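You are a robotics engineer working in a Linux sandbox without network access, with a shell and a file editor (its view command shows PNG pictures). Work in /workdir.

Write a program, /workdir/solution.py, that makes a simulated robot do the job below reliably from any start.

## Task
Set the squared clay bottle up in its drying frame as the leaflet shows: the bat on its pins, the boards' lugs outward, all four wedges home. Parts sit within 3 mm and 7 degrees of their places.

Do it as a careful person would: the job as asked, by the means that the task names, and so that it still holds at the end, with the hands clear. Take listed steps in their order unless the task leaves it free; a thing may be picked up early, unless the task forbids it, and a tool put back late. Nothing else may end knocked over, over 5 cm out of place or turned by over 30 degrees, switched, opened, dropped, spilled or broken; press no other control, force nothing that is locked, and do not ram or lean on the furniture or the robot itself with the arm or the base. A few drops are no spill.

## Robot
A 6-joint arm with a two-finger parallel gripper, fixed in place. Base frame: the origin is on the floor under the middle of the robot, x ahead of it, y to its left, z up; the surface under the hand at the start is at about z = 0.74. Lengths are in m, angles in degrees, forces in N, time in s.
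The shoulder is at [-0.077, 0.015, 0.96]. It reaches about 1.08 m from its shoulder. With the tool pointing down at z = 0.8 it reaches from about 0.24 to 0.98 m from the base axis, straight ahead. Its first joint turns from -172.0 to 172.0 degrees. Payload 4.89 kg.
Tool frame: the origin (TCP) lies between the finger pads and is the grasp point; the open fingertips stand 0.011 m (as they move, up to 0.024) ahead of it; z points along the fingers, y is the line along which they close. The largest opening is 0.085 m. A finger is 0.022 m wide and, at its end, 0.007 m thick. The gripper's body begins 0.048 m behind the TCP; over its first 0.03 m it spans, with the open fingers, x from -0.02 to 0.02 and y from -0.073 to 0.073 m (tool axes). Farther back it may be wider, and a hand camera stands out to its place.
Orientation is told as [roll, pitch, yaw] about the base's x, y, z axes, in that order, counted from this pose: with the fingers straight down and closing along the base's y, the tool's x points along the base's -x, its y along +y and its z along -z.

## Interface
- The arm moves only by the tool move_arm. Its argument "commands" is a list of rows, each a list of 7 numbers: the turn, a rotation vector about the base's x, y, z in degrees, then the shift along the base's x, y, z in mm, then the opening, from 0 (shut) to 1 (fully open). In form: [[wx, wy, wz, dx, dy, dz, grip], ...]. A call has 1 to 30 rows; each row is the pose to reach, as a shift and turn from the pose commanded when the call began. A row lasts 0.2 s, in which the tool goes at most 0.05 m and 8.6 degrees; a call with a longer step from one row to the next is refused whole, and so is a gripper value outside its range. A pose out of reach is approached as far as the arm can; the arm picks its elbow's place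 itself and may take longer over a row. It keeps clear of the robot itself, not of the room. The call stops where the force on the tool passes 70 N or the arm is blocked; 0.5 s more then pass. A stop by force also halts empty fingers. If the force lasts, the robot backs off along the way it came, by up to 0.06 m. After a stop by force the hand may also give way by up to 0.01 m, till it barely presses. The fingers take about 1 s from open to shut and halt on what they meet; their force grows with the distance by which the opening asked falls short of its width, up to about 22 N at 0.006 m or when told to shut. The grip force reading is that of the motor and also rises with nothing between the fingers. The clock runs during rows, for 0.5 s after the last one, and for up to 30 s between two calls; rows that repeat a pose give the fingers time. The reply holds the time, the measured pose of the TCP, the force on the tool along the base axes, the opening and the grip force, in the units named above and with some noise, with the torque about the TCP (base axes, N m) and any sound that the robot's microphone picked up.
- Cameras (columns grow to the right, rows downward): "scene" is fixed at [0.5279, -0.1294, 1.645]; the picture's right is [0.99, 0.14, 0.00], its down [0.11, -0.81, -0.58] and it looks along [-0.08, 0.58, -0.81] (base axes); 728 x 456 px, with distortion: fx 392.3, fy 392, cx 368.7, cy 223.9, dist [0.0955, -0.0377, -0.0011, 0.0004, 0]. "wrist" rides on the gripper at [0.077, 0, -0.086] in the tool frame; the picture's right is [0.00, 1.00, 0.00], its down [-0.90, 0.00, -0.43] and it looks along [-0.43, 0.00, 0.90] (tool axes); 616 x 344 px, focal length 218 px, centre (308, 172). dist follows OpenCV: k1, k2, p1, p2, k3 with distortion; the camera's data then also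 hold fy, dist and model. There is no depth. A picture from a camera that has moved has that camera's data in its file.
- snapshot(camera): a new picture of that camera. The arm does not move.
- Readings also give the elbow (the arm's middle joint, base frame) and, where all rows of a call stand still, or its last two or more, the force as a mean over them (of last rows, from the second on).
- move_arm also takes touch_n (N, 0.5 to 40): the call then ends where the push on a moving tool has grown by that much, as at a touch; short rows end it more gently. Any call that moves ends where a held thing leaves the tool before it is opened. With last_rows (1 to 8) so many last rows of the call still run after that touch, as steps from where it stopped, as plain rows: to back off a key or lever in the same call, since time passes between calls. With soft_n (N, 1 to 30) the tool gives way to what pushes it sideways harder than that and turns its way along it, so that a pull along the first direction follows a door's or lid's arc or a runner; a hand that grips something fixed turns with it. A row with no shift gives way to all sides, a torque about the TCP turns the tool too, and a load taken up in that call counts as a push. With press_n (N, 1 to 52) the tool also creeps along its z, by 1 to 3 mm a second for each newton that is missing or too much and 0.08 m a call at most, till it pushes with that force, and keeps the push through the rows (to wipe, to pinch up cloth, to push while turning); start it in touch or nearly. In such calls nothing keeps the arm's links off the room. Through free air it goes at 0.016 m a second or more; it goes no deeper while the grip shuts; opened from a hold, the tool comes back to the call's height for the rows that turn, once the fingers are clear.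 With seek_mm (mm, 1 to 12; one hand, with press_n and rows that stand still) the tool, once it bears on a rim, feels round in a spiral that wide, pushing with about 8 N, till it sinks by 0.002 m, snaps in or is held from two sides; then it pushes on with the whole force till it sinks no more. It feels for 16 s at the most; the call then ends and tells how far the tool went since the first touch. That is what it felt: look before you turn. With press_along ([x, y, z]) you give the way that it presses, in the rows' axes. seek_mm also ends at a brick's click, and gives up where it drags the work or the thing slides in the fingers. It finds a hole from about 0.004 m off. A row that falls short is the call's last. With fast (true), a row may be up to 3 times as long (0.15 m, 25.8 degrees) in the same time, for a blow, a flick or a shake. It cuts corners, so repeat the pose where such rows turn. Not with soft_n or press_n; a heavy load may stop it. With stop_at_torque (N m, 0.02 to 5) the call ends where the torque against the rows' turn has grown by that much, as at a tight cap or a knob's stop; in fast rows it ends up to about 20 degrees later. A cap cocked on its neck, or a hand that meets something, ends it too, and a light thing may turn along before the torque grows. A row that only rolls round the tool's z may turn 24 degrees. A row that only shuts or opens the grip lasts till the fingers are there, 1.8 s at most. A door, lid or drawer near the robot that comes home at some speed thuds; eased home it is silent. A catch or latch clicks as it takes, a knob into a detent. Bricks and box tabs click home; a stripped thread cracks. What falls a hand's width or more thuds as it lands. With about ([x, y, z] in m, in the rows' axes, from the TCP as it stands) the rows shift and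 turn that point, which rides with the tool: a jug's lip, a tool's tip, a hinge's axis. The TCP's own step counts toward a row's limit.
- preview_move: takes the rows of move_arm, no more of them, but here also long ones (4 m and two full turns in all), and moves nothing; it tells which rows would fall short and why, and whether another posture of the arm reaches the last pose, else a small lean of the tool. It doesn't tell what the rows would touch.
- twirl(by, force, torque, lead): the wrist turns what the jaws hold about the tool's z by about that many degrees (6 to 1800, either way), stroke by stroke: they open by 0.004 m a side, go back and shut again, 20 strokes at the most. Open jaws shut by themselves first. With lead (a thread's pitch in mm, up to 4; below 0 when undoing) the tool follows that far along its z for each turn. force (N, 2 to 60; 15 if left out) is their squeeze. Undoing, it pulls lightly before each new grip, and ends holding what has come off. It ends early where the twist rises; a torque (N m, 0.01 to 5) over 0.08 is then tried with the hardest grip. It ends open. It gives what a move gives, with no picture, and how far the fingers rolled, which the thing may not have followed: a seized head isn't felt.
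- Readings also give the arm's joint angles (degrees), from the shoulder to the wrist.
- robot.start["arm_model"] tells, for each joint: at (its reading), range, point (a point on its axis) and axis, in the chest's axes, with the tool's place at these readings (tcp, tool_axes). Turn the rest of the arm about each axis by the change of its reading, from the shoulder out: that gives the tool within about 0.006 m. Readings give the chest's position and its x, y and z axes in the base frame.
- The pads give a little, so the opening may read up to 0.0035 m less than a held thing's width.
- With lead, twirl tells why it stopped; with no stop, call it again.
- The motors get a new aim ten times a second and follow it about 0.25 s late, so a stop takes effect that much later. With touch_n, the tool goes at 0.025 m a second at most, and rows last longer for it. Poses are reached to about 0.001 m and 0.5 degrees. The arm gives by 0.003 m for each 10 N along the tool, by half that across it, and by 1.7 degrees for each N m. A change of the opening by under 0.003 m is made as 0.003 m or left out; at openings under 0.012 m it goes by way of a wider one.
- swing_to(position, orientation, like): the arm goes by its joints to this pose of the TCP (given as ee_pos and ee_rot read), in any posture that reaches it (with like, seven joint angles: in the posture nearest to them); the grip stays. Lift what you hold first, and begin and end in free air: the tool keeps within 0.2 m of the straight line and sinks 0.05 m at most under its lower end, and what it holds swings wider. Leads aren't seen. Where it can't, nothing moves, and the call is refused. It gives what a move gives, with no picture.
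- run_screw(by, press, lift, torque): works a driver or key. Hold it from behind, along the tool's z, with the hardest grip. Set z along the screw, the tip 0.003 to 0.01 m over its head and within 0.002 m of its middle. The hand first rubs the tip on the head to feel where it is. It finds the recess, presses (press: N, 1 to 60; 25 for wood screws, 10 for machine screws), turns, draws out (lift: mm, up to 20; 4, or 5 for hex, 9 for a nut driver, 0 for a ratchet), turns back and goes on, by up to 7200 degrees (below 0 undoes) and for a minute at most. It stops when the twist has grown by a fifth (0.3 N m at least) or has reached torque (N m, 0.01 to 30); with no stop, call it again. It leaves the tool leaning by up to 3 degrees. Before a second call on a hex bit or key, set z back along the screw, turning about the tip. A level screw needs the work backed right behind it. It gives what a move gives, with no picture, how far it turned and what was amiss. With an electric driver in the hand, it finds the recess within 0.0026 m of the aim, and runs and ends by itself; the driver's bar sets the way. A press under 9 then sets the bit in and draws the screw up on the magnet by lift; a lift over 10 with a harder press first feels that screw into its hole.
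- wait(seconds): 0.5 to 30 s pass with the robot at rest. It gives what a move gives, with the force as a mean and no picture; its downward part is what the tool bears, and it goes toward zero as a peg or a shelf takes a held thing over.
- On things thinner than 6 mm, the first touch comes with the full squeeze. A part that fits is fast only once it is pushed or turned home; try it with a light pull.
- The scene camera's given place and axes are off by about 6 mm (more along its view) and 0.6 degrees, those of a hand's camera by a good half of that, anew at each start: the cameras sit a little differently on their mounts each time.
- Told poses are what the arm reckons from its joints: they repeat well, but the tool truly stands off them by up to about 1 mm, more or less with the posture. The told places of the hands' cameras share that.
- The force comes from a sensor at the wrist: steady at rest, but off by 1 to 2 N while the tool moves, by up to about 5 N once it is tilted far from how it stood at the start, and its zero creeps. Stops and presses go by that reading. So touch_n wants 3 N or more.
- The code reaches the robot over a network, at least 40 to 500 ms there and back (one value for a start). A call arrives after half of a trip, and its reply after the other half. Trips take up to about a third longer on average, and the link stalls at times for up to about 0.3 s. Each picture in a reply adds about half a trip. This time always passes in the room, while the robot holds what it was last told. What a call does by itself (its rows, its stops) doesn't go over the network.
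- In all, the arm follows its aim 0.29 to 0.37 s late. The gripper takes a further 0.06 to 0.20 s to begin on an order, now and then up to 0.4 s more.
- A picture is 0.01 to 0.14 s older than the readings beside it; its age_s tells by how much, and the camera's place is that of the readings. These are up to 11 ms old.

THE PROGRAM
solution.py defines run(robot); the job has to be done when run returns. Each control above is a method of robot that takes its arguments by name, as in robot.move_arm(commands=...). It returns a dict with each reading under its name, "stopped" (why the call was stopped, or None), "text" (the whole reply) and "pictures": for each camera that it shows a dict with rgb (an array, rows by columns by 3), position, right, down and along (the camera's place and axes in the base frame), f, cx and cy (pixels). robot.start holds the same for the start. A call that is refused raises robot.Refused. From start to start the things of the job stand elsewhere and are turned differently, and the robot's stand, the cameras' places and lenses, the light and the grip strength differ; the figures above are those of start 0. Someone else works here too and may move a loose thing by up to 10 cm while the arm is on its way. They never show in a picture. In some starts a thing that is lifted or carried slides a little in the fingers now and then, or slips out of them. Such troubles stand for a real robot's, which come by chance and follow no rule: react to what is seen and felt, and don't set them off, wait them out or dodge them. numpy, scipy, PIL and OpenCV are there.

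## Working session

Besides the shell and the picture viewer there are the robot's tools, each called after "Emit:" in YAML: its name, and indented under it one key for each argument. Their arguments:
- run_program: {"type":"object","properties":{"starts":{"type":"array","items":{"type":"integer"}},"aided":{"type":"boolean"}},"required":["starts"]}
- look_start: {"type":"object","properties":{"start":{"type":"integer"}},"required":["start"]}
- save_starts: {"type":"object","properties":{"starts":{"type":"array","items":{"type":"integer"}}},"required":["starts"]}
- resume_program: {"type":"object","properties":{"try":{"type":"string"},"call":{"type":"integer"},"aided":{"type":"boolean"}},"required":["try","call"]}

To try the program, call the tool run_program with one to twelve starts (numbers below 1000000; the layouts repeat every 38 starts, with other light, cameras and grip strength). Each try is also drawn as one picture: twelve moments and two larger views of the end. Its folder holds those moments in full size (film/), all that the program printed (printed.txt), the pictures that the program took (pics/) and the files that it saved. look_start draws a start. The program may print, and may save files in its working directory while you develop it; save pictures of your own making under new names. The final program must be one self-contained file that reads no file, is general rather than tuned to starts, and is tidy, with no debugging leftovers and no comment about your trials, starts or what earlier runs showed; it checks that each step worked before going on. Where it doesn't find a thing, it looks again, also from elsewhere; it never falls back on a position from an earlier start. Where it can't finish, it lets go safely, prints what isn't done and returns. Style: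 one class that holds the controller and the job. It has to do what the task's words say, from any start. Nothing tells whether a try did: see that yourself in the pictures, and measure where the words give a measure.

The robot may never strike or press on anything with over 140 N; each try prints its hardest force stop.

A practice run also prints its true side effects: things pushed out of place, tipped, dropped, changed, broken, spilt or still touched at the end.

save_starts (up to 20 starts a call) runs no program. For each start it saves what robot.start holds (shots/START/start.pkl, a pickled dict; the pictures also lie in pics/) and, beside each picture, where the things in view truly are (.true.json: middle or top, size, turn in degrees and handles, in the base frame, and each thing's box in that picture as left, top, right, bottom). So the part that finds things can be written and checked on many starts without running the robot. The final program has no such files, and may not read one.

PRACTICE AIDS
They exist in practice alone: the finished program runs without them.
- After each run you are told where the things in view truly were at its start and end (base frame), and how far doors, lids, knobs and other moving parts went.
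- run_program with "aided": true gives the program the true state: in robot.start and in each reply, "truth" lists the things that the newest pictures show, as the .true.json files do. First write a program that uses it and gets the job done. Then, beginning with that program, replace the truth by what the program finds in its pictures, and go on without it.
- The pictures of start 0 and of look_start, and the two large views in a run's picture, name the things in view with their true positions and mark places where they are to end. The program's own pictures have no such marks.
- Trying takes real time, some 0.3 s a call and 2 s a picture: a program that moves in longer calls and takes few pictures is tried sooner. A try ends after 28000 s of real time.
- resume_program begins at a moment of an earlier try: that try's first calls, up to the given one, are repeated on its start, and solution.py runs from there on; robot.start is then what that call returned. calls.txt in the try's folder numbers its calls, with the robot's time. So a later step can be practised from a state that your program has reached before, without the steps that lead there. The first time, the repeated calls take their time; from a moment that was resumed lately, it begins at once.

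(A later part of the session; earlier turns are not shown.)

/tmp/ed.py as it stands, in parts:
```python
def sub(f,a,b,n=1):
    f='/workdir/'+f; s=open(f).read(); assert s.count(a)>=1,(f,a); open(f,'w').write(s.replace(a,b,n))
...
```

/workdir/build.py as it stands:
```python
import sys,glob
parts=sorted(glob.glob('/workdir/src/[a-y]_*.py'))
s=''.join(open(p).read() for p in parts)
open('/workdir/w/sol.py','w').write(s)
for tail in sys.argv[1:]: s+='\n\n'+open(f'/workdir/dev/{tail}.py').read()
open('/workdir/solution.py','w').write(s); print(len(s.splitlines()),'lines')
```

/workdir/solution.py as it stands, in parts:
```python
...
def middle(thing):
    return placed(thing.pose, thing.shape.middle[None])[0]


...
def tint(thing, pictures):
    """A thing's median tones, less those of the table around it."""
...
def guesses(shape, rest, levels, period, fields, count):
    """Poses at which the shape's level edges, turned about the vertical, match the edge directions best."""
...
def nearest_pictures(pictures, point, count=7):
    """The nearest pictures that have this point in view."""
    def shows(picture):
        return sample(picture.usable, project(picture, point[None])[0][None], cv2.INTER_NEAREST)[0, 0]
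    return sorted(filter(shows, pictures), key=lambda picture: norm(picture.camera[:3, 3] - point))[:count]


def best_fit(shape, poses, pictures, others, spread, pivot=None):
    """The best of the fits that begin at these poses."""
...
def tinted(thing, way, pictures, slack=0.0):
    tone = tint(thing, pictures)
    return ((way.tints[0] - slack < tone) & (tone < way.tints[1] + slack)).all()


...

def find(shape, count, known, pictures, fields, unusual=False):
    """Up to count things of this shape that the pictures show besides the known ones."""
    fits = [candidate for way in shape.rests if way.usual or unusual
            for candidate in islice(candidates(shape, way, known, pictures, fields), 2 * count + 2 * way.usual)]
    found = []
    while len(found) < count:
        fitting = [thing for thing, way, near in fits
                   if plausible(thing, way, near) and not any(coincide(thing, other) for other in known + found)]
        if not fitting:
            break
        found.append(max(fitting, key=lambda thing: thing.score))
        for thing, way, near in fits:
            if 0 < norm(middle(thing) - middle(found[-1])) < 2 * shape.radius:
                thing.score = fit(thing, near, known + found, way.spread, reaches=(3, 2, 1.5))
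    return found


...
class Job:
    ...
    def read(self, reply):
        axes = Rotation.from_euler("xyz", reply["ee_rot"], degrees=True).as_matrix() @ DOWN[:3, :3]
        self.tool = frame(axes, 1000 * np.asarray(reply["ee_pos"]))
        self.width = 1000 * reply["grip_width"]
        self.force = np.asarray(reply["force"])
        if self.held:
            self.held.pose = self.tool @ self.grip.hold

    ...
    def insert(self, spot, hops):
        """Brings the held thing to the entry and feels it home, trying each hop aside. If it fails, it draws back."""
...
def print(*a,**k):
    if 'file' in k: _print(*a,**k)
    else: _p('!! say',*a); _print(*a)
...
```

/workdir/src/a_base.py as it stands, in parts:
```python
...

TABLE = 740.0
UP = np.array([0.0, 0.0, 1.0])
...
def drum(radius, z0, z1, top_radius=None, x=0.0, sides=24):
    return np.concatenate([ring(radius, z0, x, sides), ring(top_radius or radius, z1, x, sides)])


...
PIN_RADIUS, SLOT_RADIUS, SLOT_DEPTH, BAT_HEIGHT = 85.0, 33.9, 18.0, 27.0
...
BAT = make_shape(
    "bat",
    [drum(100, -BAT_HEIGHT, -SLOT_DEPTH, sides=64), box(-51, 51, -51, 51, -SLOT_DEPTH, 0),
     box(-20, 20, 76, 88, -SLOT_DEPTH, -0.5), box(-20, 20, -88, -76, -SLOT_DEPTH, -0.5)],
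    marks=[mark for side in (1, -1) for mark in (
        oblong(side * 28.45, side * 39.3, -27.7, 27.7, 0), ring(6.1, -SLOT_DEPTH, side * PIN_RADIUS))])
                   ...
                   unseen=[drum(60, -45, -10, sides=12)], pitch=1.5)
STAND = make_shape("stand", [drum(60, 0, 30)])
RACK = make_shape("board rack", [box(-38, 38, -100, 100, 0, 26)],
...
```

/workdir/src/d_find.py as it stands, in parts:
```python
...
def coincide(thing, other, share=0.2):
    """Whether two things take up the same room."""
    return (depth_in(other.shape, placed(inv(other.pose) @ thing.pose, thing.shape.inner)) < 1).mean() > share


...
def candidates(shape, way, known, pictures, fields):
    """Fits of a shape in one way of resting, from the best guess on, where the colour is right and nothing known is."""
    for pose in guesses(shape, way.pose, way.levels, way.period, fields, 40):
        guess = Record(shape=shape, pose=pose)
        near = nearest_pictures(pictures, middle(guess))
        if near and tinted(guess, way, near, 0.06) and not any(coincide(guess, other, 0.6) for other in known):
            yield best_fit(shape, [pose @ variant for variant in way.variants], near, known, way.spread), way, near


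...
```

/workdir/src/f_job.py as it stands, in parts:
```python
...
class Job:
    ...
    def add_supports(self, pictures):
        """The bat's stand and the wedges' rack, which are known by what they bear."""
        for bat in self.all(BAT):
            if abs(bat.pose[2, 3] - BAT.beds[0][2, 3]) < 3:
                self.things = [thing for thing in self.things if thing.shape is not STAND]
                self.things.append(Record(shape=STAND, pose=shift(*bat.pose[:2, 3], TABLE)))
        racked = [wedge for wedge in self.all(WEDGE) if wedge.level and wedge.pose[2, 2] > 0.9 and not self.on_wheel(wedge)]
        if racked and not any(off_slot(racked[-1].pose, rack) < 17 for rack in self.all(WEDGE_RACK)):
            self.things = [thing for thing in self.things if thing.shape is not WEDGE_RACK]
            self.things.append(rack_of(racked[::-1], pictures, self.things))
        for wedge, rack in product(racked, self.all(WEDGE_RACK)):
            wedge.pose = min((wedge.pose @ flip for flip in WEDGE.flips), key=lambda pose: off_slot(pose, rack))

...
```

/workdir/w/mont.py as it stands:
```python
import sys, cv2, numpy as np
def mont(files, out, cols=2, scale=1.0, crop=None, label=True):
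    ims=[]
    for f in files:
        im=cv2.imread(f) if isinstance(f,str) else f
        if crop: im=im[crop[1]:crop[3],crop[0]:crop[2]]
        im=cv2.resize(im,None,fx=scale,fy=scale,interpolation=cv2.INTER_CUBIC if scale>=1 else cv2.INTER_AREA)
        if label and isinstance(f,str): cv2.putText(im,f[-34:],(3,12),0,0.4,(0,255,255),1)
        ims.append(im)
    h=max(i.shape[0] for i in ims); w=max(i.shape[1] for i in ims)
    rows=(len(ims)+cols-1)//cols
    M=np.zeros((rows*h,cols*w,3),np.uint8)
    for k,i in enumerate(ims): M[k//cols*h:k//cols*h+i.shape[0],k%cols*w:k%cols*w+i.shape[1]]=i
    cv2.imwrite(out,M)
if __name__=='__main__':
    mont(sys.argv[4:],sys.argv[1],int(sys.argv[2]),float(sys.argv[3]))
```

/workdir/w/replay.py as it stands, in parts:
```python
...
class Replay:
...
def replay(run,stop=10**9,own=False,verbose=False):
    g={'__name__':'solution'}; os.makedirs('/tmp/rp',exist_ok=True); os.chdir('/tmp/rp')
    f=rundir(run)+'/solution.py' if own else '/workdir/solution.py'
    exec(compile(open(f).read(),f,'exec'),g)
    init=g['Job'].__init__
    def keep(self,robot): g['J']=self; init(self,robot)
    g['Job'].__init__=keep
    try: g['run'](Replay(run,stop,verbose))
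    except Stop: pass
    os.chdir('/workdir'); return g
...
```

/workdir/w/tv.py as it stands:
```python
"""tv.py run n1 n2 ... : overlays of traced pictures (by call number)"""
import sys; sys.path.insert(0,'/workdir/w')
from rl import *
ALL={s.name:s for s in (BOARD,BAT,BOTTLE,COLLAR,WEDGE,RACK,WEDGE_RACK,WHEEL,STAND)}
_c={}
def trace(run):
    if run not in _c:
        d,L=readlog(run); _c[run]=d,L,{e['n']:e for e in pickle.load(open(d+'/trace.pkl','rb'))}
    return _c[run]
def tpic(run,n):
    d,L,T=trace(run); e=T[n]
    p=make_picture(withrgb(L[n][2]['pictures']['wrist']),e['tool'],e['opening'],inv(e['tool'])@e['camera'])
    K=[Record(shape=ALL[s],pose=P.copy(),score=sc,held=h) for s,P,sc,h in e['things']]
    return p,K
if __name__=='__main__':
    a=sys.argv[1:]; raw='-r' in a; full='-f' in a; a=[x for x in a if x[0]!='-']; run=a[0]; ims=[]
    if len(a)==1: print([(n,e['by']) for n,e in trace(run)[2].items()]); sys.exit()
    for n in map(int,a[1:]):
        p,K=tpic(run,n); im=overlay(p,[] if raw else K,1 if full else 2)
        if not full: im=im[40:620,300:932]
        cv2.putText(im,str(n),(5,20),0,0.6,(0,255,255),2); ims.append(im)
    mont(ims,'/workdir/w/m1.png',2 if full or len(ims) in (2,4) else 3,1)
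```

```bash
cd /workdir && head -5 runs/017_start15/trace.txt | cut -c1-900; head -3 runs/016_start2/trace.txt | cut -c1-900; cat w/rl.py; cat w/t_miss.py
```

```text
[28 t55] found wheel[410, 552, 769] 0.55 L0 t0, bat[262, 703, 783] 0.66 L0 t0, bottle[371, 421, 815] 0.52 L0 t0, collar[689, 531, 748] 0.56 L0 t0, board rack[689, 329, 753] 0.71 L0 t0, board[697, 132, 746] 0.69 L105 t84, board[506, 462, 746] 0.73 L153 t84, board[760, 451, 750] 0.69 L41 t83~, board[430, 270, 746] 0.65 L113 t84, wedge[127, 860, 777] 0.39 L0 t0, wedge[152, 901, 777] 0.38 L0 t0, wedge[101, 820, 777] 0.36 L0 t0, wedge[178, 941, 777] 0.36 L0 t0, stand[262, 703, 755] 0.00 L0 t0, wedge rack[143, 886, 762] 0.39 L0 t0 | missing []
[28 t55] ===== bat
[33 t90] refit True bat[262, 703, 783] 0.66 L0 t0 moved (-0.0 0.2 -0.2 | -0.0 -0.0 -0.1)
[33 t90] take bat cost 1.2 to wheel grasp (0.0 0.0 13.4 | 127.3 127.3 0.0) out 1
[36 t96]   there 0.71 n521 of 0.66 
[28 t58] found wheel[516, 445, 769] 0.57 L0 t0, bat[444, 658, 783] 0.72 L0 t0, bottle[622, 570, 815] 0.55 L0 t0, collar[779, 446, 748] 0.65 L0 t0, board rack[795, 223, 753] 0.58 L0 t0, board[579, 92, 746] 0.78 L129 t84, board[575, 210, 746] 0.76 L235 t84, board[953, 213, 746] 0.67 L155 t84, wedge[211, 757, 777] 0.46 L0 t0, wedge[254, 778, 777] 0.44 L0 t0, wedge[297, 798, 777] 0.41 L0 t0, wedge[341, 819, 777] 0.43 L0 t0, stand[444, 658, 755] 0.00 L0 t0, wedge rack[282, 791, 761] 0.45 L0 t0 | missing [('board', 1)]
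[54 t131] found stand[444, 658, 755] 0.00 L0 t0 | missing [('board', 1)]
[80 t189] found stand[444, 658, 755] 0.00 L0 t0 | missing [('board', 1)]
import sys,pickle,glob,json,os,time; sys.path.insert(0,'/workdir/w')
from sol import *
import sol
from mont import mont
np.set_printoptions(precision=2, suppress=True, linewidth=170)
def rundir(r): return r if r.startswith('/') else sorted(glob.glob(f'/workdir/runs/*{r}'))[-1]
def readlog(r):
    d=rundir(r); L=pickle.load(open(d+'/log.pkl','rb'))
    files={c:iter(sorted(glob.glob(f'{d}/pics/*_{c}.png'),key=lambda f:int(os.path.basename(f).split('_')[0]))) for c in ('wrist','scene')}
    for n,kw,r in L:
        if not isinstance(r,str):
            for c,p in r['pictures'].items(): p['file']=next(files[c],None)
    return d,L
def withrgb(p): return {**p,'rgb':cv2.imread(p['file'])[...,::-1].copy()}
def eepose(r): return frame(Rotation.from_euler('xyz',r['ee_rot'],degrees=True).as_matrix()@DOWN[:3,:3],np.array(r['ee_pos'])*1e3)
def truth_pose(t):
    c=np.array(t['centre'])*1e3; n=t['name']; Y=turn(z=t['yaw'])
    if n=='drying board': return 'board',shift(*c)@Y@turn(x=t.get('tilt',0))@turn(z=180)@shift(0,-4,-58)
    if n=='slotted bat': return 'bat',shift(*c)@Y@shift(z=13.5)
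    if n=='squared clay bottle': return 'bottle',shift(*c)@Y@shift(z=-75)
    if n=='wooden collar': return 'collar',shift(*c)@Y@shift(z=-8)
    if n=='red wedge': return 'wedge',shift(*c)@Y@turn(z=180)@shift(0,-6.3,7)
    if n=='board rack': return 'rack',shift(*c)@Y@shift(z=-13)
    if n=='wedge rack': return 'wedge rack',shift(*c)@Y@shift(z=-22)
    return n,shift(*c)@Y
def survey_pics(r,n=13):
    d,L=readlog(r); P=[]; truth={}
    for i,(nm,kw,rep) in enumerate(L):
        if isinstance(rep,str): continue
        if len(P)>=n: break
        for t in rep.get('truth') or []: truth[(t['name'],tuple(t['centre']))]=t
        if nm=='snapshot':
            data=withrgb(rep['pictures']['wrist']); p=make_picture(data,T,85.,MOUNT); p.told=told_camera(data); P.append(p)
        elif 'ee_pos' in rep: T=eepose(rep)
    offs=np.array([np.concatenate(difference(p.told,p.tool@MOUNT)) for p in P]); off=offs.mean(0)
    for p in P: p.tool=tool_from_camera(p.told,off); set_mount(p,MOUNT)
    return P,[truth_pose(t) for t in truth.values()],offs
def cached(r):
    d=rundir(r); P,tr,offs=survey_pics(r); f=d+'/cal.pkl'
    if not os.path.exists(f): pickle.dump((calibrate(P[1:]),740.),open(f,'wb'))
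    m,tz=pickle.load(open(f,'rb'))
    for p in P: set_mount(p,m)
    return P,tr,tz
SETS=lambda:[os.path.dirname(f) for f in sorted(glob.glob('/workdir/runs/01[01]_*/log.pkl'),key=lambda f:int(f.split('start')[1].split('/')[0]))]
SH={'board':BOARD,'bat':BAT,'bottle':BOTTLE,'collar':COLLAR,'wedge':WEDGE,'rack':RACK,'wedge rack':WEDGE_RACK}
def nameof(t): return [k for k,v in {**SH,'wheel':WHEEL,'stand':STAND}.items() if v is t.shape][0]
def overlay(p,things,sc=1,focus=None,size=300,gain=1.2):
    im=np.clip(p.rgb[...,::-1]*gain,0,255).astype(np.uint8); lo=np.zeros(2,int)
    if focus is not None:
        uv=project(p,placed(focus.pose,focus.shape.points))[0]; c=np.clip((uv.min(0)+uv.max(0))/2,0,[615,343]); r=min(170,max(np.ptp(uv,axis=0))/2+8)
        lo=np.maximum(c-r,0).astype(int); im=im[lo[1]:int(c[1]+r),lo[0]:int(c[0]+r)]; sc=size/(2*r)
    im=cv2.resize(im,None,fx=sc,fy=sc,interpolation=cv2.INTER_CUBIC)
    for t in things:
        s=outline(t,p,things,1.6 if sc>1.5 else 3)
        if len(s.index)<1: continue
        o,m=snap_to_edges(s,1.5); m=m*np.exp(-.5*(o/.7)**2)
        for u,k in zip((s.pixels-lo+.5)*sc-.5,m): cv2.circle(im,tuple((u*16).astype(int)),8,(0,255,0) if k>.4 else (255,0,255),-1,cv2.LINE_AA,4)
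    return im
def old22(run):
    X=[0.0083,0.0371,-0.0588,-1.1533,0.4767,5.3777]; m=shift(*X[3:])@MOUNT@turn(*X[:3])
    log=[e for e in pickle.load(open(f'/workdir/runs/{run}/log.pkl','rb')) if e['cam']=='wrist']; P=[]
    for e in log:
        p=make_picture(e['pic'],eepose(e['read']),e['read']['grip_width']*1e3,MOUNT); p.told=told_camera(e['pic']); p.name=e['name']; P.append(p)
    off=np.mean([np.concatenate(difference(p.told,p.tool@MOUNT)) for p in P],0)
    for p in P: p.tool=tool_from_camera(p.told,off); set_mount(p,m)
    return P

def alt_board(T):
    c=placed(T,np.array([[0,4,58.]]))[0]; tilt=np.degrees(np.arccos(T[2,2])); Y=turn(z=bearing(-T[:,0]))
    return shift(*c)@Y@turn(x=-tilt)@turn(z=180)@shift(0,-4,-58)
import sys; sys.path.insert(0,'/workdir/w')
from tv import *
run=sys.argv[1]; d,L,T=trace(run); ns=sorted(T)[1:13]
P=[tpic(run,n)[0] for n in ns]; K=tpic(run,ns[-1])[1]
# recalibrated cameras are stored in the trace
wheel=[k for k in K if k.shape is WHEEL][0]
F=edge_fields(P,polar(700,bearing(middle(wheel))-8),640)
c=np.array(list(map(float,sys.argv[2:5])))
for z in (753,765,777,790):
    g=guesses(BOARD,shift(z=z-3)@BOARD_FLAT,[z],180,F,8)
    print(z,[(round(float(s),2),placed(p,BOARD.middle[None])[0][:2].round().astype(int).tolist()) for s,p in g])
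    for s,p in g:
        if norm((placed(p,BOARD.middle[None])[0]-c)[:2])<40:
            near=nearest_pictures(P,c)
            t=best_fit(BOARD,[p@v for v in BOARD_LEANS],near,K,FREE); print('   fit',t.score,middle(t),tint(t,near))
```

```bash
cd /workdir && cat > w/t_c.py <<'E'
import sys; sys.path.insert(0,'/workdir/w')
from replay import *
import numpy as np
np.set_printoptions(precision=2,suppress=True)
src=open('/workdir/solution.py').read()
src=src.replace("def find(shape, count, known, pictures, fields, unusual=False):\n","def find(shape, count, known, pictures, fields, unusual=False):\n    globals().setdefault('ARGS',[]).append((shape,count,list(known),pictures,fields))\n")
os.makedirs('/tmp/x',exist_ok=True); open('/tmp/x/solution.py','w').write(src)
import replay as R
g={'__name__':'solution'}; os.chdir('/tmp/rp'); exec(compile(src,'/tmp/x/solution.py','exec'),g)
try: g['run'](Replay(sys.argv[1],29))
except Stop: pass
globals().update({k:v for k,v in g.items() if k not in('print','run')})
shape,count,known,P,F=[a for a in ARGS if a[0].name==sys.argv[2]][0]
way=shape.rests[0]
for i,pose in enumerate(guesses(shape,way.pose,way.levels,way.period,F,40)):
    G=Record(shape=shape,pose=pose); near=nearest_pictures(P,middle(G))
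    ok=near and tinted(G,way,near,0.06)
    s=''
    if ok or i<12:
        t=best_fit(shape,[pose@v for v in way.variants],near,known,way.spread); s='fit %s %.2f %s'%(middle(t),t.score,tint(t,near))
    print(i,middle(G),len(near),tint(G,near),ok,s) if s else None
E
python w/t_c.py 017_start15 wedge
```

```text
stop at 30 move_arm
0 [100.89 818.06 777.  ] 4 [-0.56  0.68 -0.89] True fit [100.9  819.81 777.28] 0.37 [-0.53  0.68 -0.91]
1 [127.89 857.06 777.  ] 4 [-0.82  0.73 -1.05] True fit [126.74 860.11 777.38] 0.39 [-0.65  0.7  -0.97]
2 [175.89 929.06 777.  ] 4 [-0.35  0.26 -0.3 ] False fit [177.78 940.09 778.39] 0.36 [-0.84  0.85 -1.18]
3 [154.89 899.06 777.  ] 4 [-0.71  0.77 -1.06] True fit [152.3  900.46 777.11] 0.38 [-0.7   0.75 -1.03]
4 [511.89 794.06 777.  ] 7 [-0.72  0.25 -0.55] False fit [509.85 789.82 787.56] 0.30 [-0.36  0.12 -0.3 ]
5 [1072.89  530.06  777.  ] 3 [-0.25  0.01 -0.1 ] False fit [1068.67  530.94  777.54] 0.22 [-0.26  0.01 -0.14]
6 [973.89 629.06 777.  ] 3 [-0.01 -0.05  0.12] False fit [975.35 626.78 776.19] 0.18 [-0.08 -0.05  0.08]
7 [1045.89  518.06  777.  ] 3 [-0.23 -0.03  0.03] False fit [1066.95  526.82  773.09] 0.19 [-0.37  0.05 -0.23]
8 [100.89 797.06 777.  ] 4 [-0.01 -0.01  0.08] False fit [100.98 819.6  777.72] 0.37 [-0.53  0.68 -0.9 ]
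9 [403.89 950.06 777.  ] 3 [-0.71  0.19 -0.35] False fit [396.8  945.44 767.1 ] 0.27 [-0.39  0.02 -0.14]
10 [949.89 548.06 777.  ] 2 [-0.37  0.06 -0.08] False fit [945.03 536.64 774.99] 0.10 [-0.35  0.06 -0.12]
11 [385.89 962.06 777.  ] 3 [-0.22  0.02 -0.08] False fit [394.   964.39 779.41] 0.27 [-0.9  0.3 -0.5]
```

```bash
cd /workdir && cat w/ed.py && python - <<'E'
import sys; sys.path.insert(0,'w')
from ed import *
sub('src/d_find.py','''        guess = Record(shape=shape, pose=pose)
        near = nearest_pictures(pictures, middle(guess))
        if near and tinted(guess, way, near, 0.06) and not any(coincide(guess, other, 0.6) for other in known):
            yield best_fit(shape, [pose @ variant for variant in way.variants], near, known, way.spread), way, near
''','''        starts = [Record(shape=shape, pose=pose @ variant) for variant in way.variants]
        near = nearest_pictures(pictures, middle(starts[0]))
        if any(tinted(start, way, near, 0.06) and not any(coincide(start, other, 0.6) for other in known) for start in starts):
            yield best_fit(shape, [start.pose for start in starts], near, known, way.spread), way, near
''')
E
python build.py log trace && for r in 017_start15 017_start14 017_start30 016_start0 016_start7; do timeout 250 python w/replay.py $r 29 >/dev/null; cat /tmp/rp/trace.txt | cut -c1-700 | grep -v ====; done
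```

```text
def sub(f,a,b,n=1):
    f='/workdir/'+f; s=open(f).read(); assert s.count(a)>=1,(f,a); open(f,'w').write(s.replace(a,b,n))
def cut(f,a,b,new):
    """replace from the start of a up to (not including) b"""
    f='/workdir/'+f; s=open(f).read(); i=s.index(a); j=s.index(b,i+len(a)) if b else len(s); open(f,'w').write(s[:i]+new+s[j:])
1773 lines
[28 t55] found wheel[410, 552, 769] 0.55 L0 t0, bat[262, 703, 783] 0.66 L0 t0, bottle[371, 421, 815] 0.52 L0 t0, collar[689, 531, 748] 0.56 L0 t0, board rack[689, 329, 753] 0.71 L0 t0, board[697, 132, 746] 0.69 L105 t84, board[506, 462, 746] 0.73 L153 t84, board[760, 451, 750] 0.69 L41 t83~, board[430, 270, 746] 0.65 L113 t84, wedge[127, 860, 777] 0.39 L25 t0, wedge[152, 901, 777] 0.38 L17 t0, wedge[101, 820, 777] 0.36 L9 t0, wedge[178, 941, 777] 0.36 L24 t0, wedge rack[143, 887, 762] 0.39 L0 t0 | missing []
[30 t84] end; real 29 s, cpu 31 s, pictures 13, MB 314
[28 t54] found wheel[445, 446, 768] 0.57 L0 t0, bat[278, 560, 783] 0.67 L0 t0, bottle[496, 318, 815] 0.57 L0 t0, collar[690, 401, 747] 0.63 L0 t0, board rack[725, 223, 752] 0.77 L0 t0, board[569, 194, 746] 0.73 L235 t84, board[788, 108, 746] 0.68 L195 t84, board[514, 598, 746] 0.65 L211 t84, board[814, 544, 746] 0.53 L135 t84, wedge[176, 710, 777] 0.43 L22 t0, wedge[186, 757, 777] 0.41 L20 t0, wedge[196, 804, 777] 0.44 L18 t0, wedge[206, 850, 777] 0.44 L24 t0, wedge rack[192, 787, 761] 0.55 L0 t0 | missing []
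[30 t85] end; real 29 s, cpu 31 s, pictures 13, MB 320
[28 t51] found wheel[480, 552, 768] 0.51 L0 t0, bat[353, 724, 783] 0.61 L0 t0, bottle[685, 185, 815] 0.45 L0 t0, collar[711, 580, 748] 0.52 L0 t0, board rack[759, 330, 753] 0.65 L0 t0, board[500, 376, 746] 0.67 L169 t84, board[633, 328, 746] 0.62 L283 t84, board[402, 406, 746] 0.62 L127 t84, board[846, 468, 746] 0.54 L129 t84, wedge[81, 768, 777] 0.39 L1 t0, wedge[189, 861, 777] 0.35 L14 t0, wedge[153, 830, 777] 0.34 L10 t0, wedge[117, 799, 777] 0.32 L4 t0, wedge rack[140, 819, 761] 0.43 L0 t0 | missing []
[30 t80] end; real 29 s, cpu 31 s, pictures 13, MB 315
[28 t68] found wheel[516, 516, 769] 0.55 L0 t0, bat[380, 680, 783] 0.69 L0 t0, bottle[480, 274, 815] 0.56 L0 t0, collar[770, 573, 748] 0.66 L0 t0, board rack[795, 294, 753] 0.78 L0 t0, board[540, 353, 746] 0.73 L136 t84, board[682, 400, 746] 0.67 L243 t84, board[687, 176, 756] 0.60 L59 t85~, board[649, 110, 746] 0.75 L54 t84, wedge[157, 774, 777] 0.42 L5 t0, wedge[268, 865, 777] 0.44 L19 t0, wedge[194, 804, 777] 0.42 L10 t0, wedge[231, 834, 777] 0.41 L16 t0, wedge rack[218, 823, 762] 0.44 L0 t0 | missing []
[30 t92] end; real 28 s, cpu 30 s, pictures 13, MB 314
[28 t59] found wheel[446, 445, 769] 0.53 L0 t0, bat[360, 622, 783] 0.63 L0 t0, bottle[620, 296, 815] 0.50 L0 t0, collar[711, 453, 748] 0.54 L0 t0, board rack[724, 222, 753] 0.66 L0 t0, board[528, 268, 746] 0.65 L248 t84, board[439, 121, 746] 0.68 L120 t84, board[801, 113, 746] 0.63 L216 t84, board[824, 362, 746] 0.63 L215 t84, wedge[195, 770, 777] 0.36 L3 t0, wedge[242, 780, 777] 0.33 L2 t0, wedge[102, 749, 777] 0.40 L20 t0, wedge[148, 760, 777] 0.33 L1 t0, wedge rack[178, 766, 761] 0.33 L0 t0 | missing []
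[30 t84] end; real 29 s, cpu 31 s, pictures 13, MB 315
```

```bash
cd /workdir && python - <<'E'
import sys; sys.path.insert(0,'w')
from ed import *
sub('src/f_job.py',"abs(bat.pose[2, 3] - BAT.beds[0][2, 3]) < 3","abs(bat.pose[2, 3] - STAND_TOP - BAT_HEIGHT) < 3")
sub('src/a_base.py',"TABLE = 740.0","TABLE, STAND_TOP = 740.0, 770.0")
sub('src/a_base.py','drum(60, 0, 30)','drum(60, 0, STAND_TOP - TABLE)')
E
python build.py log trace
```

```text
1773 lines
```

Emit:
run_program:
  starts: [30,24,14,6]

```text
start 30: the program ran to its end; ended at 1152 s after 574 calls; force stops 0; side effects: none; picture: runs/018_start30/film.png
truly, at the start (base frame, m): slotted bat middle [0.354, 0.724, 0.783], turned -27.0 degrees; squared clay bottle middle [0.685, 0.184, 0.815], turned 95.0 degrees; wooden collar middle [0.713, 0.579, 0.748], turned -2.0 degrees; drying board middle [0.848, 0.467, 0.746], turned 44.0 degrees; drying board middle [0.634, 0.327, 0.746], turned 124.0 degrees; drying board middle [0.402, 0.405, 0.746], turned -141.0 degrees; drying board middle [0.501, 0.375, 0.746], turned 135.0 degrees; red wedge middle [0.082, 0.768, 0.777], turned -49.0 degrees; red wedge middle [0.118, 0.799, 0.777], turned -49.0 degrees; red wedge middle [0.154, 0.83, 0.777], turned -49.0 degrees; red wedge middle [0.191, 0.861, 0.777], turned -49.0 degrees
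truly, at the end (base frame, m): slotted bat middle [0.48, 0.552, 0.798], turned -45.0 degrees; squared clay bottle middle [0.48, 0.553, 0.887], turned -134.0 degrees; wooden collar middle [0.481, 0.553, 0.894], turned -45.0 degrees; drying board middle [0.507, 0.525, 0.852], turned 44.0 degrees; drying board middle [0.454, 0.525, 0.852], turned -45.0 degrees; drying board middle [0.453, 0.579, 0.852], turned -134.0 degrees; drying board middle [0.507, 0.579, 0.852], turned 136.0 degrees; red wedge middle [0.448, 0.52, 0.895], turned -45.0 degrees; red wedge middle [0.448, 0.585, 0.895], turned -135.0 degrees; red wedge middle [0.512, 0.52, 0.895], turned 44.0 degrees; red wedge middle [0.514, 0.585, 0.895], turned 135.0 degrees; bat rest middle [0.354, 0.724, 0.755], turned -52.0 degrees
The drying frame is set up.

start 24: the program ran to its end; ended at 1254 s after 569 calls; force stops 0; side effects: none; picture: runs/018_start24/film.png
truly, at the start (base frame, m): slotted bat middle [0.395, 0.681, 0.783], turned -29.0 degrees; squared clay bottle middle [0.781, 0.124, 0.815], turned -149.0 degrees; wooden collar middle [0.822, 0.569, 0.748], turned 70.0 degrees; drying board middle [0.465, 0.404, 0.746], turned 125.0 degrees; drying board middle [0.984, 0.445, 0.746], turned 22.0 degrees; drying board middle [0.614, 0.329, 0.746], turned 7.0 degrees; drying board middle [0.689, 0.471, 0.746], turned -124.0 degrees; red wedge middle [0.216, 0.769, 0.777], turned -48.0 degrees; red wedge middle [0.252, 0.801, 0.777], turned -48.0 degrees; red wedge middle [0.288, 0.833, 0.777], turned -48.0 degrees; red wedge middle [0.324, 0.865, 0.777], turned -48.0 degrees
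truly, at the end (base frame, m): slotted bat middle [0.552, 0.552, 0.798], turned -45.0 degrees; squared clay bottle middle [0.552, 0.552, 0.887], turned -45.0 degrees; wooden collar middle [0.551, 0.553, 0.894], turned 135.0 degrees; drying board middle [0.524, 0.579, 0.852], turned -135.0 degrees; drying board middle [0.578, 0.525, 0.852], turned 45.0 degrees; drying board middle [0.578, 0.578, 0.852], turned 135.0 degrees; drying board middle [0.525, 0.525, 0.852], turned -45.0 degrees; red wedge middle [0.519, 0.52, 0.895], turned -45.0 degrees; red wedge middle [0.584, 0.521, 0.895], turned 45.0 degrees; red wedge middle [0.583, 0.585, 0.895], turned 135.0 degrees; red wedge middle [0.518, 0.586, 0.895], turned -135.0 degrees; bat rest middle [0.395, 0.681, 0.755], turned -54.0 degrees; leaflet middle [0.641, 0.9, 0.873], turned -54.0 degrees
The drying frame is set up.

start 14: the program ran to its end; ended at 1174 s after 555 calls; force stops 0; side effects: none; picture: runs/018_start14/film.png
truly, at the start (base frame, m): slotted bat middle [0.278, 0.56, 0.783], turned -21.0 degrees; squared clay bottle middle [0.496, 0.317, 0.815], turned 63.0 degrees; wooden collar middle [0.69, 0.4, 0.748], turned -52.0 degrees; drying board middle [0.815, 0.544, 0.746], turned 122.0 degrees; drying board middle [0.788, 0.108, 0.746], turned -50.0 degrees; drying board middle [0.514, 0.597, 0.746], turned 49.0 degrees; drying board middle [0.569, 0.194, 0.746], turned 5.0 degrees; red wedge middle [0.176, 0.711, 0.777], turned -12.0 degrees; red wedge middle [0.186, 0.757, 0.777], turned -12.0 degrees; red wedge middle [0.196, 0.804, 0.777], turned -12.0 degrees; red wedge middle [0.206, 0.851, 0.777], turned -12.0 degrees; board rack middle [0.725, 0.223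, 0.753], turned -45.0 degrees
truly, at the end (base frame, m): slotted bat middle [0.446, 0.445, 0.798], turned -45.0 degrees; squared clay bottle middle [0.446, 0.445, 0.887], turned 135.0 degrees; wooden collar middle [0.447, 0.444, 0.894], turned -45.0 degrees; drying board middle [0.472, 0.418, 0.852], turned 44.0 degrees; drying board middle [0.419, 0.471, 0.852], turned -135.0 degrees; drying board middle [0.419, 0.418, 0.852], turned -45.0 degrees; drying board middle [0.473, 0.471, 0.852], turned 135.0 degrees; red wedge middle [0.414, 0.412, 0.895], turned -44.0 degrees; red wedge middle [0.414, 0.477, 0.895], turned -135.0 degrees; red wedge middle [0.479, 0.412, 0.895], turned 45.0 degrees; red wedge middle [0.479, 0.476, 0.895], turned 136.0 degrees; bat rest middle [0.278, 0.56, 0.755], turned -46.0 degrees; leaflet middle [0.626, 0.757, 0.873], turned -48.0 degrees
The drying frame is set up.

start 6: the program ran to its end; ended at 1161 s after 555 calls; force stops 0; side effects: none; picture: runs/018_start6/film.png
truly, at the start (base frame, m): slotted bat middle [0.4, 0.68, 0.783], turned -10.0 degrees; squared clay bottle middle [0.592, 0.409, 0.815], turned -30.0 degrees; wooden collar middle [0.811, 0.591, 0.748], turned 43.0 degrees; drying board middle [0.695, 0.339, 0.746], turned -116.0 degrees; drying board middle [0.432, 0.339, 0.746], turned 106.0 degrees; drying board middle [0.64, 0.449, 0.746], turned -136.0 degrees; drying board middle [0.59, 0.224, 0.798], turned 113.0 degrees; red wedge middle [0.16, 0.706, 0.777], turned -33.0 degrees; red wedge middle [0.186, 0.747, 0.777], turned -33.0 degrees; red wedge middle [0.212, 0.787, 0.777], turned -33.0 degrees; red wedge middle [0.239, 0.827, 0.777], turned -33.0 degrees
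truly, at the end (base frame, m): slotted bat middle [0.515, 0.517, 0.798], turned -45.0 degrees; squared clay bottle middle [0.516, 0.517, 0.887], turned -46.0 degrees; wooden collar middle [0.517, 0.516, 0.894], turned 135.0 degrees; drying board middle [0.489, 0.49, 0.852], turned -45.0 degrees; drying board middle [0.489, 0.543, 0.852], turned -136.0 degrees; drying board middle [0.542, 0.49, 0.852], turned 45.0 degrees; drying board middle [0.542, 0.544, 0.852], turned 134.0 degrees; red wedge middle [0.55, 0.484, 0.895], turned 45.0 degrees; red wedge middle [0.485, 0.484, 0.895], turned -45.0 degrees; red wedge middle [0.549, 0.548, 0.895], turned 135.0 degrees; red wedge middle [0.485, 0.549, 0.895], turned -135.0 degrees; bat rest middle [0.4, 0.68, 0.755], turned -35.0 degrees
The drying frame is set up.
```

```bash
cd /workdir; for s in 30 24 14 6; do echo "== $s"; grep -E '!!|end;' runs/018_start$s/trace.txt | cut -c1-200; done
```

```text
== 30
[63 t156] take board cost 3.9 to !! table grasp (0.0 -12.5 65.2 | -54.3 -54.3 -77.6) out 1
[79 t189]   hold same 0.68 slid 0.83 (0.2 -8.4 0.4 | -4.8 -0.1 -0.1) chg (0.0 -8.4 0.6 | -4.8 0.0 -0.1) w54.0 !! SLID
[105 t245]   hold same 0.55 slid 0.61 (-0.2 0.5 -0.4 | 0.3 0.2 0.2) chg (0.8 0.5 -0.7 | 0.2 -0.2 -1.0) w54.0 !! SLID
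[130 t287]   hold same 0.53 slid 0.61 (-0.0 0.1 -0.4 | 0.1 0.0 -0.1) chg (-0.1 -0.2 -0.7 | 0.1 0.1 0.6) w54.0 !! SLID
[145 t328] take board cost 4.0 to !! table grasp (0.0 -13.9 22.0 | -69.3 -69.3 -69.3) out 1
[186 t409]   hold same 0.57 slid 0.74 (0.2 0.4 -0.5 | 0.1 -0.2 -1.1) chg (2.1 -0.2 -1.0 | -0.3 -1.7 0.1) w54.8 !! SLID
[213 t461]   hold same 0.46 slid 0.53 (-0.1 3.5 -1.3 | 2.3 0.1 -0.1) chg (0.2 3.8 -1.6 | 2.4 -0.1 0.2) w54.0 !! SLID
[217 t468]   feel () left 21.4 !!
[218 t470]   insert bat 1 False short 50.0 !!
[224 t473]   hold same 0.45 slid 0.51 (-0.1 2.2 -1.5 | 2.0 0.0 -0.3) chg (0.3 2.1 -1.5 | 1.9 -0.2 -0.2) w54.0 !! SLID
[228 t480]   feel () left 19.9 !!
[230 t485]   feel () left 19.4 !!
[232 t490]   feel () left 19.7 !!
[233 t491]   insert bat 3 False short 50.6 !!
[239 t494]   hold same 0.39 slid 0.55 (-0.7 -4.3 1.9 | -3.2 0.4 0.1) chg (-0.4 -4.4 2.0 | -3.3 0.2 0.3) w54.0 !! SLID
[243 t502]   feel () left 21.5 !!
[275 t565]   kept 0.54 of 142 !!
[363 t733]   hold same 0.57 slid 0.67 (0.1 0.4 -0.2 | 0.0 0.1 0.6) chg (0.5 0.7 -0.1 | -0.1 0.2 -0.5) w54.8 !! SLID
[365 t736]   anchor 0.30 n43 0.0d/0.3 !!
[487 t969]   hold same 0.54 slid 0.61 (-0.0 -2.5 -3.6 | 0.8 -0.3 -0.7) chg (-0.2 -2.4 -3.7 | 0.9 -0.5 -1.5) w28.1 !! SLID
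[519 t1032]   hold same 0.54 slid 0.61 (0.0 -2.7 -3.7 | 0.8 -0.1 -0.1) chg (0.1 -2.7 -3.8 | 0.8 -0.2 -0.1) w28.1 !! SLID
[553 t1102]   hold same 0.55 slid 0.68 (-0.0 2.6 -5.3 | -1.5 -0.1 -0.1) chg (-0.2 2.5 -5.3 | -1.5 0.2 -0.3) w28.1 !! SLID
[573 t1145] !! say The drying frame is set up.
[574 t1152] end; real 826 s, cpu 113 s, pictures 183, MB 308
== 24
[79 t188]   hold same 0.48 slid 0.60 (-0.0 1.5 -0.7 | 2.4 0.1 -0.2) chg (0.1 1.6 -0.7 | 2.4 0.1 -0.6) w54.1 !! SLID
[105 t242]   hold same 0.48 slid 0.54 (-0.2 1.6 -1.2 | 1.3 0.1 -0.2) chg (-1.1 1.8 -1.3 | 1.4 0.5 -0.1) w54.1 !! SLID
[109 t250]   feel () left 21.5 !!
[110 t251]   insert bat 1 False short 49.8 !!
[116 t256]   hold same 0.46 slid 0.55 (0.2 -1.7 1.6 | -1.6 -0.2 0.3) chg (0.4 -1.7 1.6 | -1.6 -0.3 0.4) w54.1 !! SLID
[208 t447]   kept 0.51 of 143 !!
[221 t480] take board cost 3.5 to !! table grasp (0.0 -9.9 72.0 | -69.3 -69.3 -69.3) out 1
[290 t620]   hold same 0.66 slid 0.72 (0.1 0.5 0.6 | -0.4 -0.2 0.2) chg (-0.8 0.9 0.5 | -0.3 0.2 -0.1) w54.1 !! SLID
[305 t653] !! make room board[983, 444, 746] 0.74 L198 t84
[305 t653] !! drag board[983, 444, 746] 0.74 L198 t84 [  28. -158.    0.] (978.4 438.1 780.6 | -138.6 -65.7 -53.2)
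[312 t679] !! lose board[983, 444, 746] 0.74 L198 t84
[312 t679] !! dragged [1006.  280.  809.] [1.  0.7 0.2]
[312 t679] !! search [1006.  280.  770.]
[323 t707] !! make room board[1010, 287, 746] 0.72 L157 t84
[323 t707] !! drag board[1010, 287, 746] 0.72 L157 t84 [-123. -103.    0.] (1008.3 285.5 781.7 | -54.0 141.4 14.5)
[329 t727] !! lose board[1010, 287, 746] 0.72 L157 t84
[329 t727] !! dragged [886. 182. 810.] [ 1.1  0.3 -0.1]
[329 t727] !! search [886. 182. 770.]
[358 t791]   hold same 0.50 slid 0.62 (-0.0 1.4 -0.9 | 1.5 0.1 0.1) chg (0.7 1.5 -0.9 | 1.5 -0.3 0.4) w54.1 !! SLID
[518 t1136]   kept 0.56 of 76 !!
[548 t1199]   hold same 0.62 slid 0.68 (0.0 -2.1 -3.2 | 1.5 0.0 0.2) chg (-0.1 -2.1 -3.2 | 1.5 0.3 -0.2) w28.0 !! SLID
[568 t1247] !! say The drying frame is set up.
[569 t1254] end; real 854 s, cpu 90 s, pictures 183, MB 391
== 14
[77 t184]   hold same 0.49 slid 0.71 (-0.1 1.3 -1.2 | 0.9 0.1 -0.1) chg (-0.2 1.4 -1.4 | 0.9 0.3 -0.7) w54.1 !! SLID
[103 t237]   hold same 0.40 slid 0.50 (-0.1 1.6 -0.7 | 0.9 -0.0 -0.2) chg (-0.8 1.9 -1.1 | 1.0 0.4 0.2) w54.1 !! SLID
[136 t310]   hold same 0.52 slid 0.63 (-0.0 1.1 -0.6 | 1.7 0.0 -0.3) chg (-0.8 1.2 -0.8 | 1.7 0.5 -0.2) w54.1 !! SLID
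[163 t367]   hold same 0.51 slid 0.59 (-0.8 3.5 -1.3 | 2.4 0.5 -0.4) chg (-1.2 3.8 -1.7 | 2.4 0.6 -0.5) w54.1 !! SLID
[167 t375]   feel () left 21.4 !!
[168 t376]   insert bat 1 False short 49.7 !!
[174 t381]   hold same 0.49 slid 0.60 (0.3 -2.9 1.8 | -2.5 -0.2 0.5) chg (0.8 -3.2 1.9 | -2.6 -0.5 0.7) w54.1 !! SLID
[206 t444]   kept 0.60 of 149 !!
[235 t510]   hold same 0.50 slid 0.67 (0.2 1.2 -0.8 | 0.1 -0.1 -0.6) chg (0.2 1.0 -0.9 | 0.0 -0.3 0.4) w54.3 !! SLID
[277 t599] take board cost 6.8 to !! table grasp (0.0 -12.5 79.2 | -54.3 54.3 77.6) out 1
[318 t676]   hold same 0.66 slid 0.80 (-2.1 -2.3 -3.1 | -1.9 1.6 0.6) chg (-1.3 -2.5 -3.2 | -1.9 1.1 0.4) w54.1 !! SLID
[322 t684]   feel () left 19.6 !!
[323 t685]   insert board rack 1 False short 52.7 !!
[333 t697]   feel () left 19.3 !!
[335 t702]   feel () left 19.6 !!
[337 t707]   feel () left 19.0 !!
[338 t708]   insert board rack 3 False short 52.7 !!
[344 t713]   hold same 0.72 slid 0.83 (-0.1 2.4 0.1 | 1.2 0.0 0.0) chg (0.1 2.7 0.1 | 1.3 -0.0 -0.0) w54.1 !! SLID
[467 t971]   hold same 0.50 slid 0.62 (-0.1 -2.2 -3.6 | 1.2 -0.2 -0.5) chg (-0.1 -2.0 -3.8 | 1.2 -0.1 -0.4) w28.1 !! SLID
[499 t1038]   hold same 0.57 slid 0.65 (0.1 -1.8 -3.0 | 0.7 0.1 0.3) chg (-0.0 -1.7 -3.2 | 0.8 -0.0 0.0) w28.1 !! SLID
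[533 t1116]   hold same 0.17 slid 0.68 (0.0 -1.3 -5.3 | 2.2 -0.4 -0.6) chg (-0.1 -1.2 -5.3 | 2.2 -0.1 -0.4) w28.1 !! SLID
[554 t1166] !! say The drying frame is set up.
[555 t1174] end; real 825 s, cpu 85 s, pictures 179, MB 311
== 6
[48 t127]   feel () left 27.2 !!
[50 t129]   feel (6.0,) left 26.9 !!
[51 t131]   feel () left 50.0 !!
[52 t132]   insert wheel 1 False short 48.3 !!
[59 t142]   feel () left 28.3 !!
[61 t144]   feel (6.0,) left 27.4 !!
[62 t146]   feel () left 50.8 !!
[63 t147]   feel (6.0,) left 28.1 !!
[64 t149]   feel () left 50.8 !!
[65 t150]   feel (6.0,) left 27.7 !!
[66 t152]   feel () left 50.7 !!
[67 t153]   insert wheel 3 False short 48.2 !!
[74 t164]   feel () left 27.8 !!
[76 t166]   feel (6.0,) left 27.1 !!
[77 t167]   feel () left 49.8 !!
[78 t169]   feel (6.0,) left 27.2 !!
[79 t170]   feel () left 50.0 !!
[80 t172]   feel (6.0,) left 27.6 !!
[81 t174]   feel () left 50.4 !!
[82 t175]   feel (6.0,) left 26.2 !!
[84 t184]   feel () left 9.7 !!
[111 t240]   hold same 0.44 slid 0.54 (0.3 1.8 -0.1 | 0.9 -0.2 -0.1) chg (0.5 2.1 -0.2 | 1.0 -0.3 0.4) w54.0 !! SLID
[115 t248]   feel () left 22.3 !!
[116 t249]   insert bat 1 False short 50.1 !!
[213 t444]   kept 0.49 of 149 !!
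[214 t446]   insert bat 1 False short 26.0 !!
[220 t450]   hold same 0.53 slid 0.54 (-0.0 -0.2 -0.1 | -0.2 0.0 0.5) chg (0.1 -0.5 -0.1 | -0.3 -0.1 1.1) w31.2 !! SLID
[222 t456]   kept 0.46 of 148 !!
[223 t458]   insert bat 3 False short 25.5 !!
[231 t468]   kept 0.54 of 143 !!
[303 t622] take board cost 6.6 to !! table grasp (0.0 -9.9 56.0 | -69.3 -69.3 -69.3) out 2
[318 t653]   hold same 0.56 slid 0.72 (0.0 -13.2 1.0 | -7.9 0.0 0.3) chg (0.0 -13.0 1.0 | -7.8 -0.1 -0.1) w54.0 !! SLID
[322 t661]   feel () left 15.0 !!
[467 t963]   hold same 0.56 slid 0.68 (0.1 -2.6 -3.9 | 1.8 0.1 0.4) chg (0.0 -2.6 -3.9 | 1.8 -0.1 0.1) w28.1 !! SLID
[501 t1039]   hold same 0.61 slid 0.68 (-0.0 -0.6 -1.1 | 1.1 -0.1 -0.3) chg (-0.1 -0.6 -1.0 | 1.1 -0.1 -0.4) w28.1 !! SLID
[503 t1043]   kept 0.61 of 73 !!
[554 t1154] !! say The drying frame is set up.
[555 t1161] end; real 811 s, cpu 89 s, pictures 179, MB 573
```

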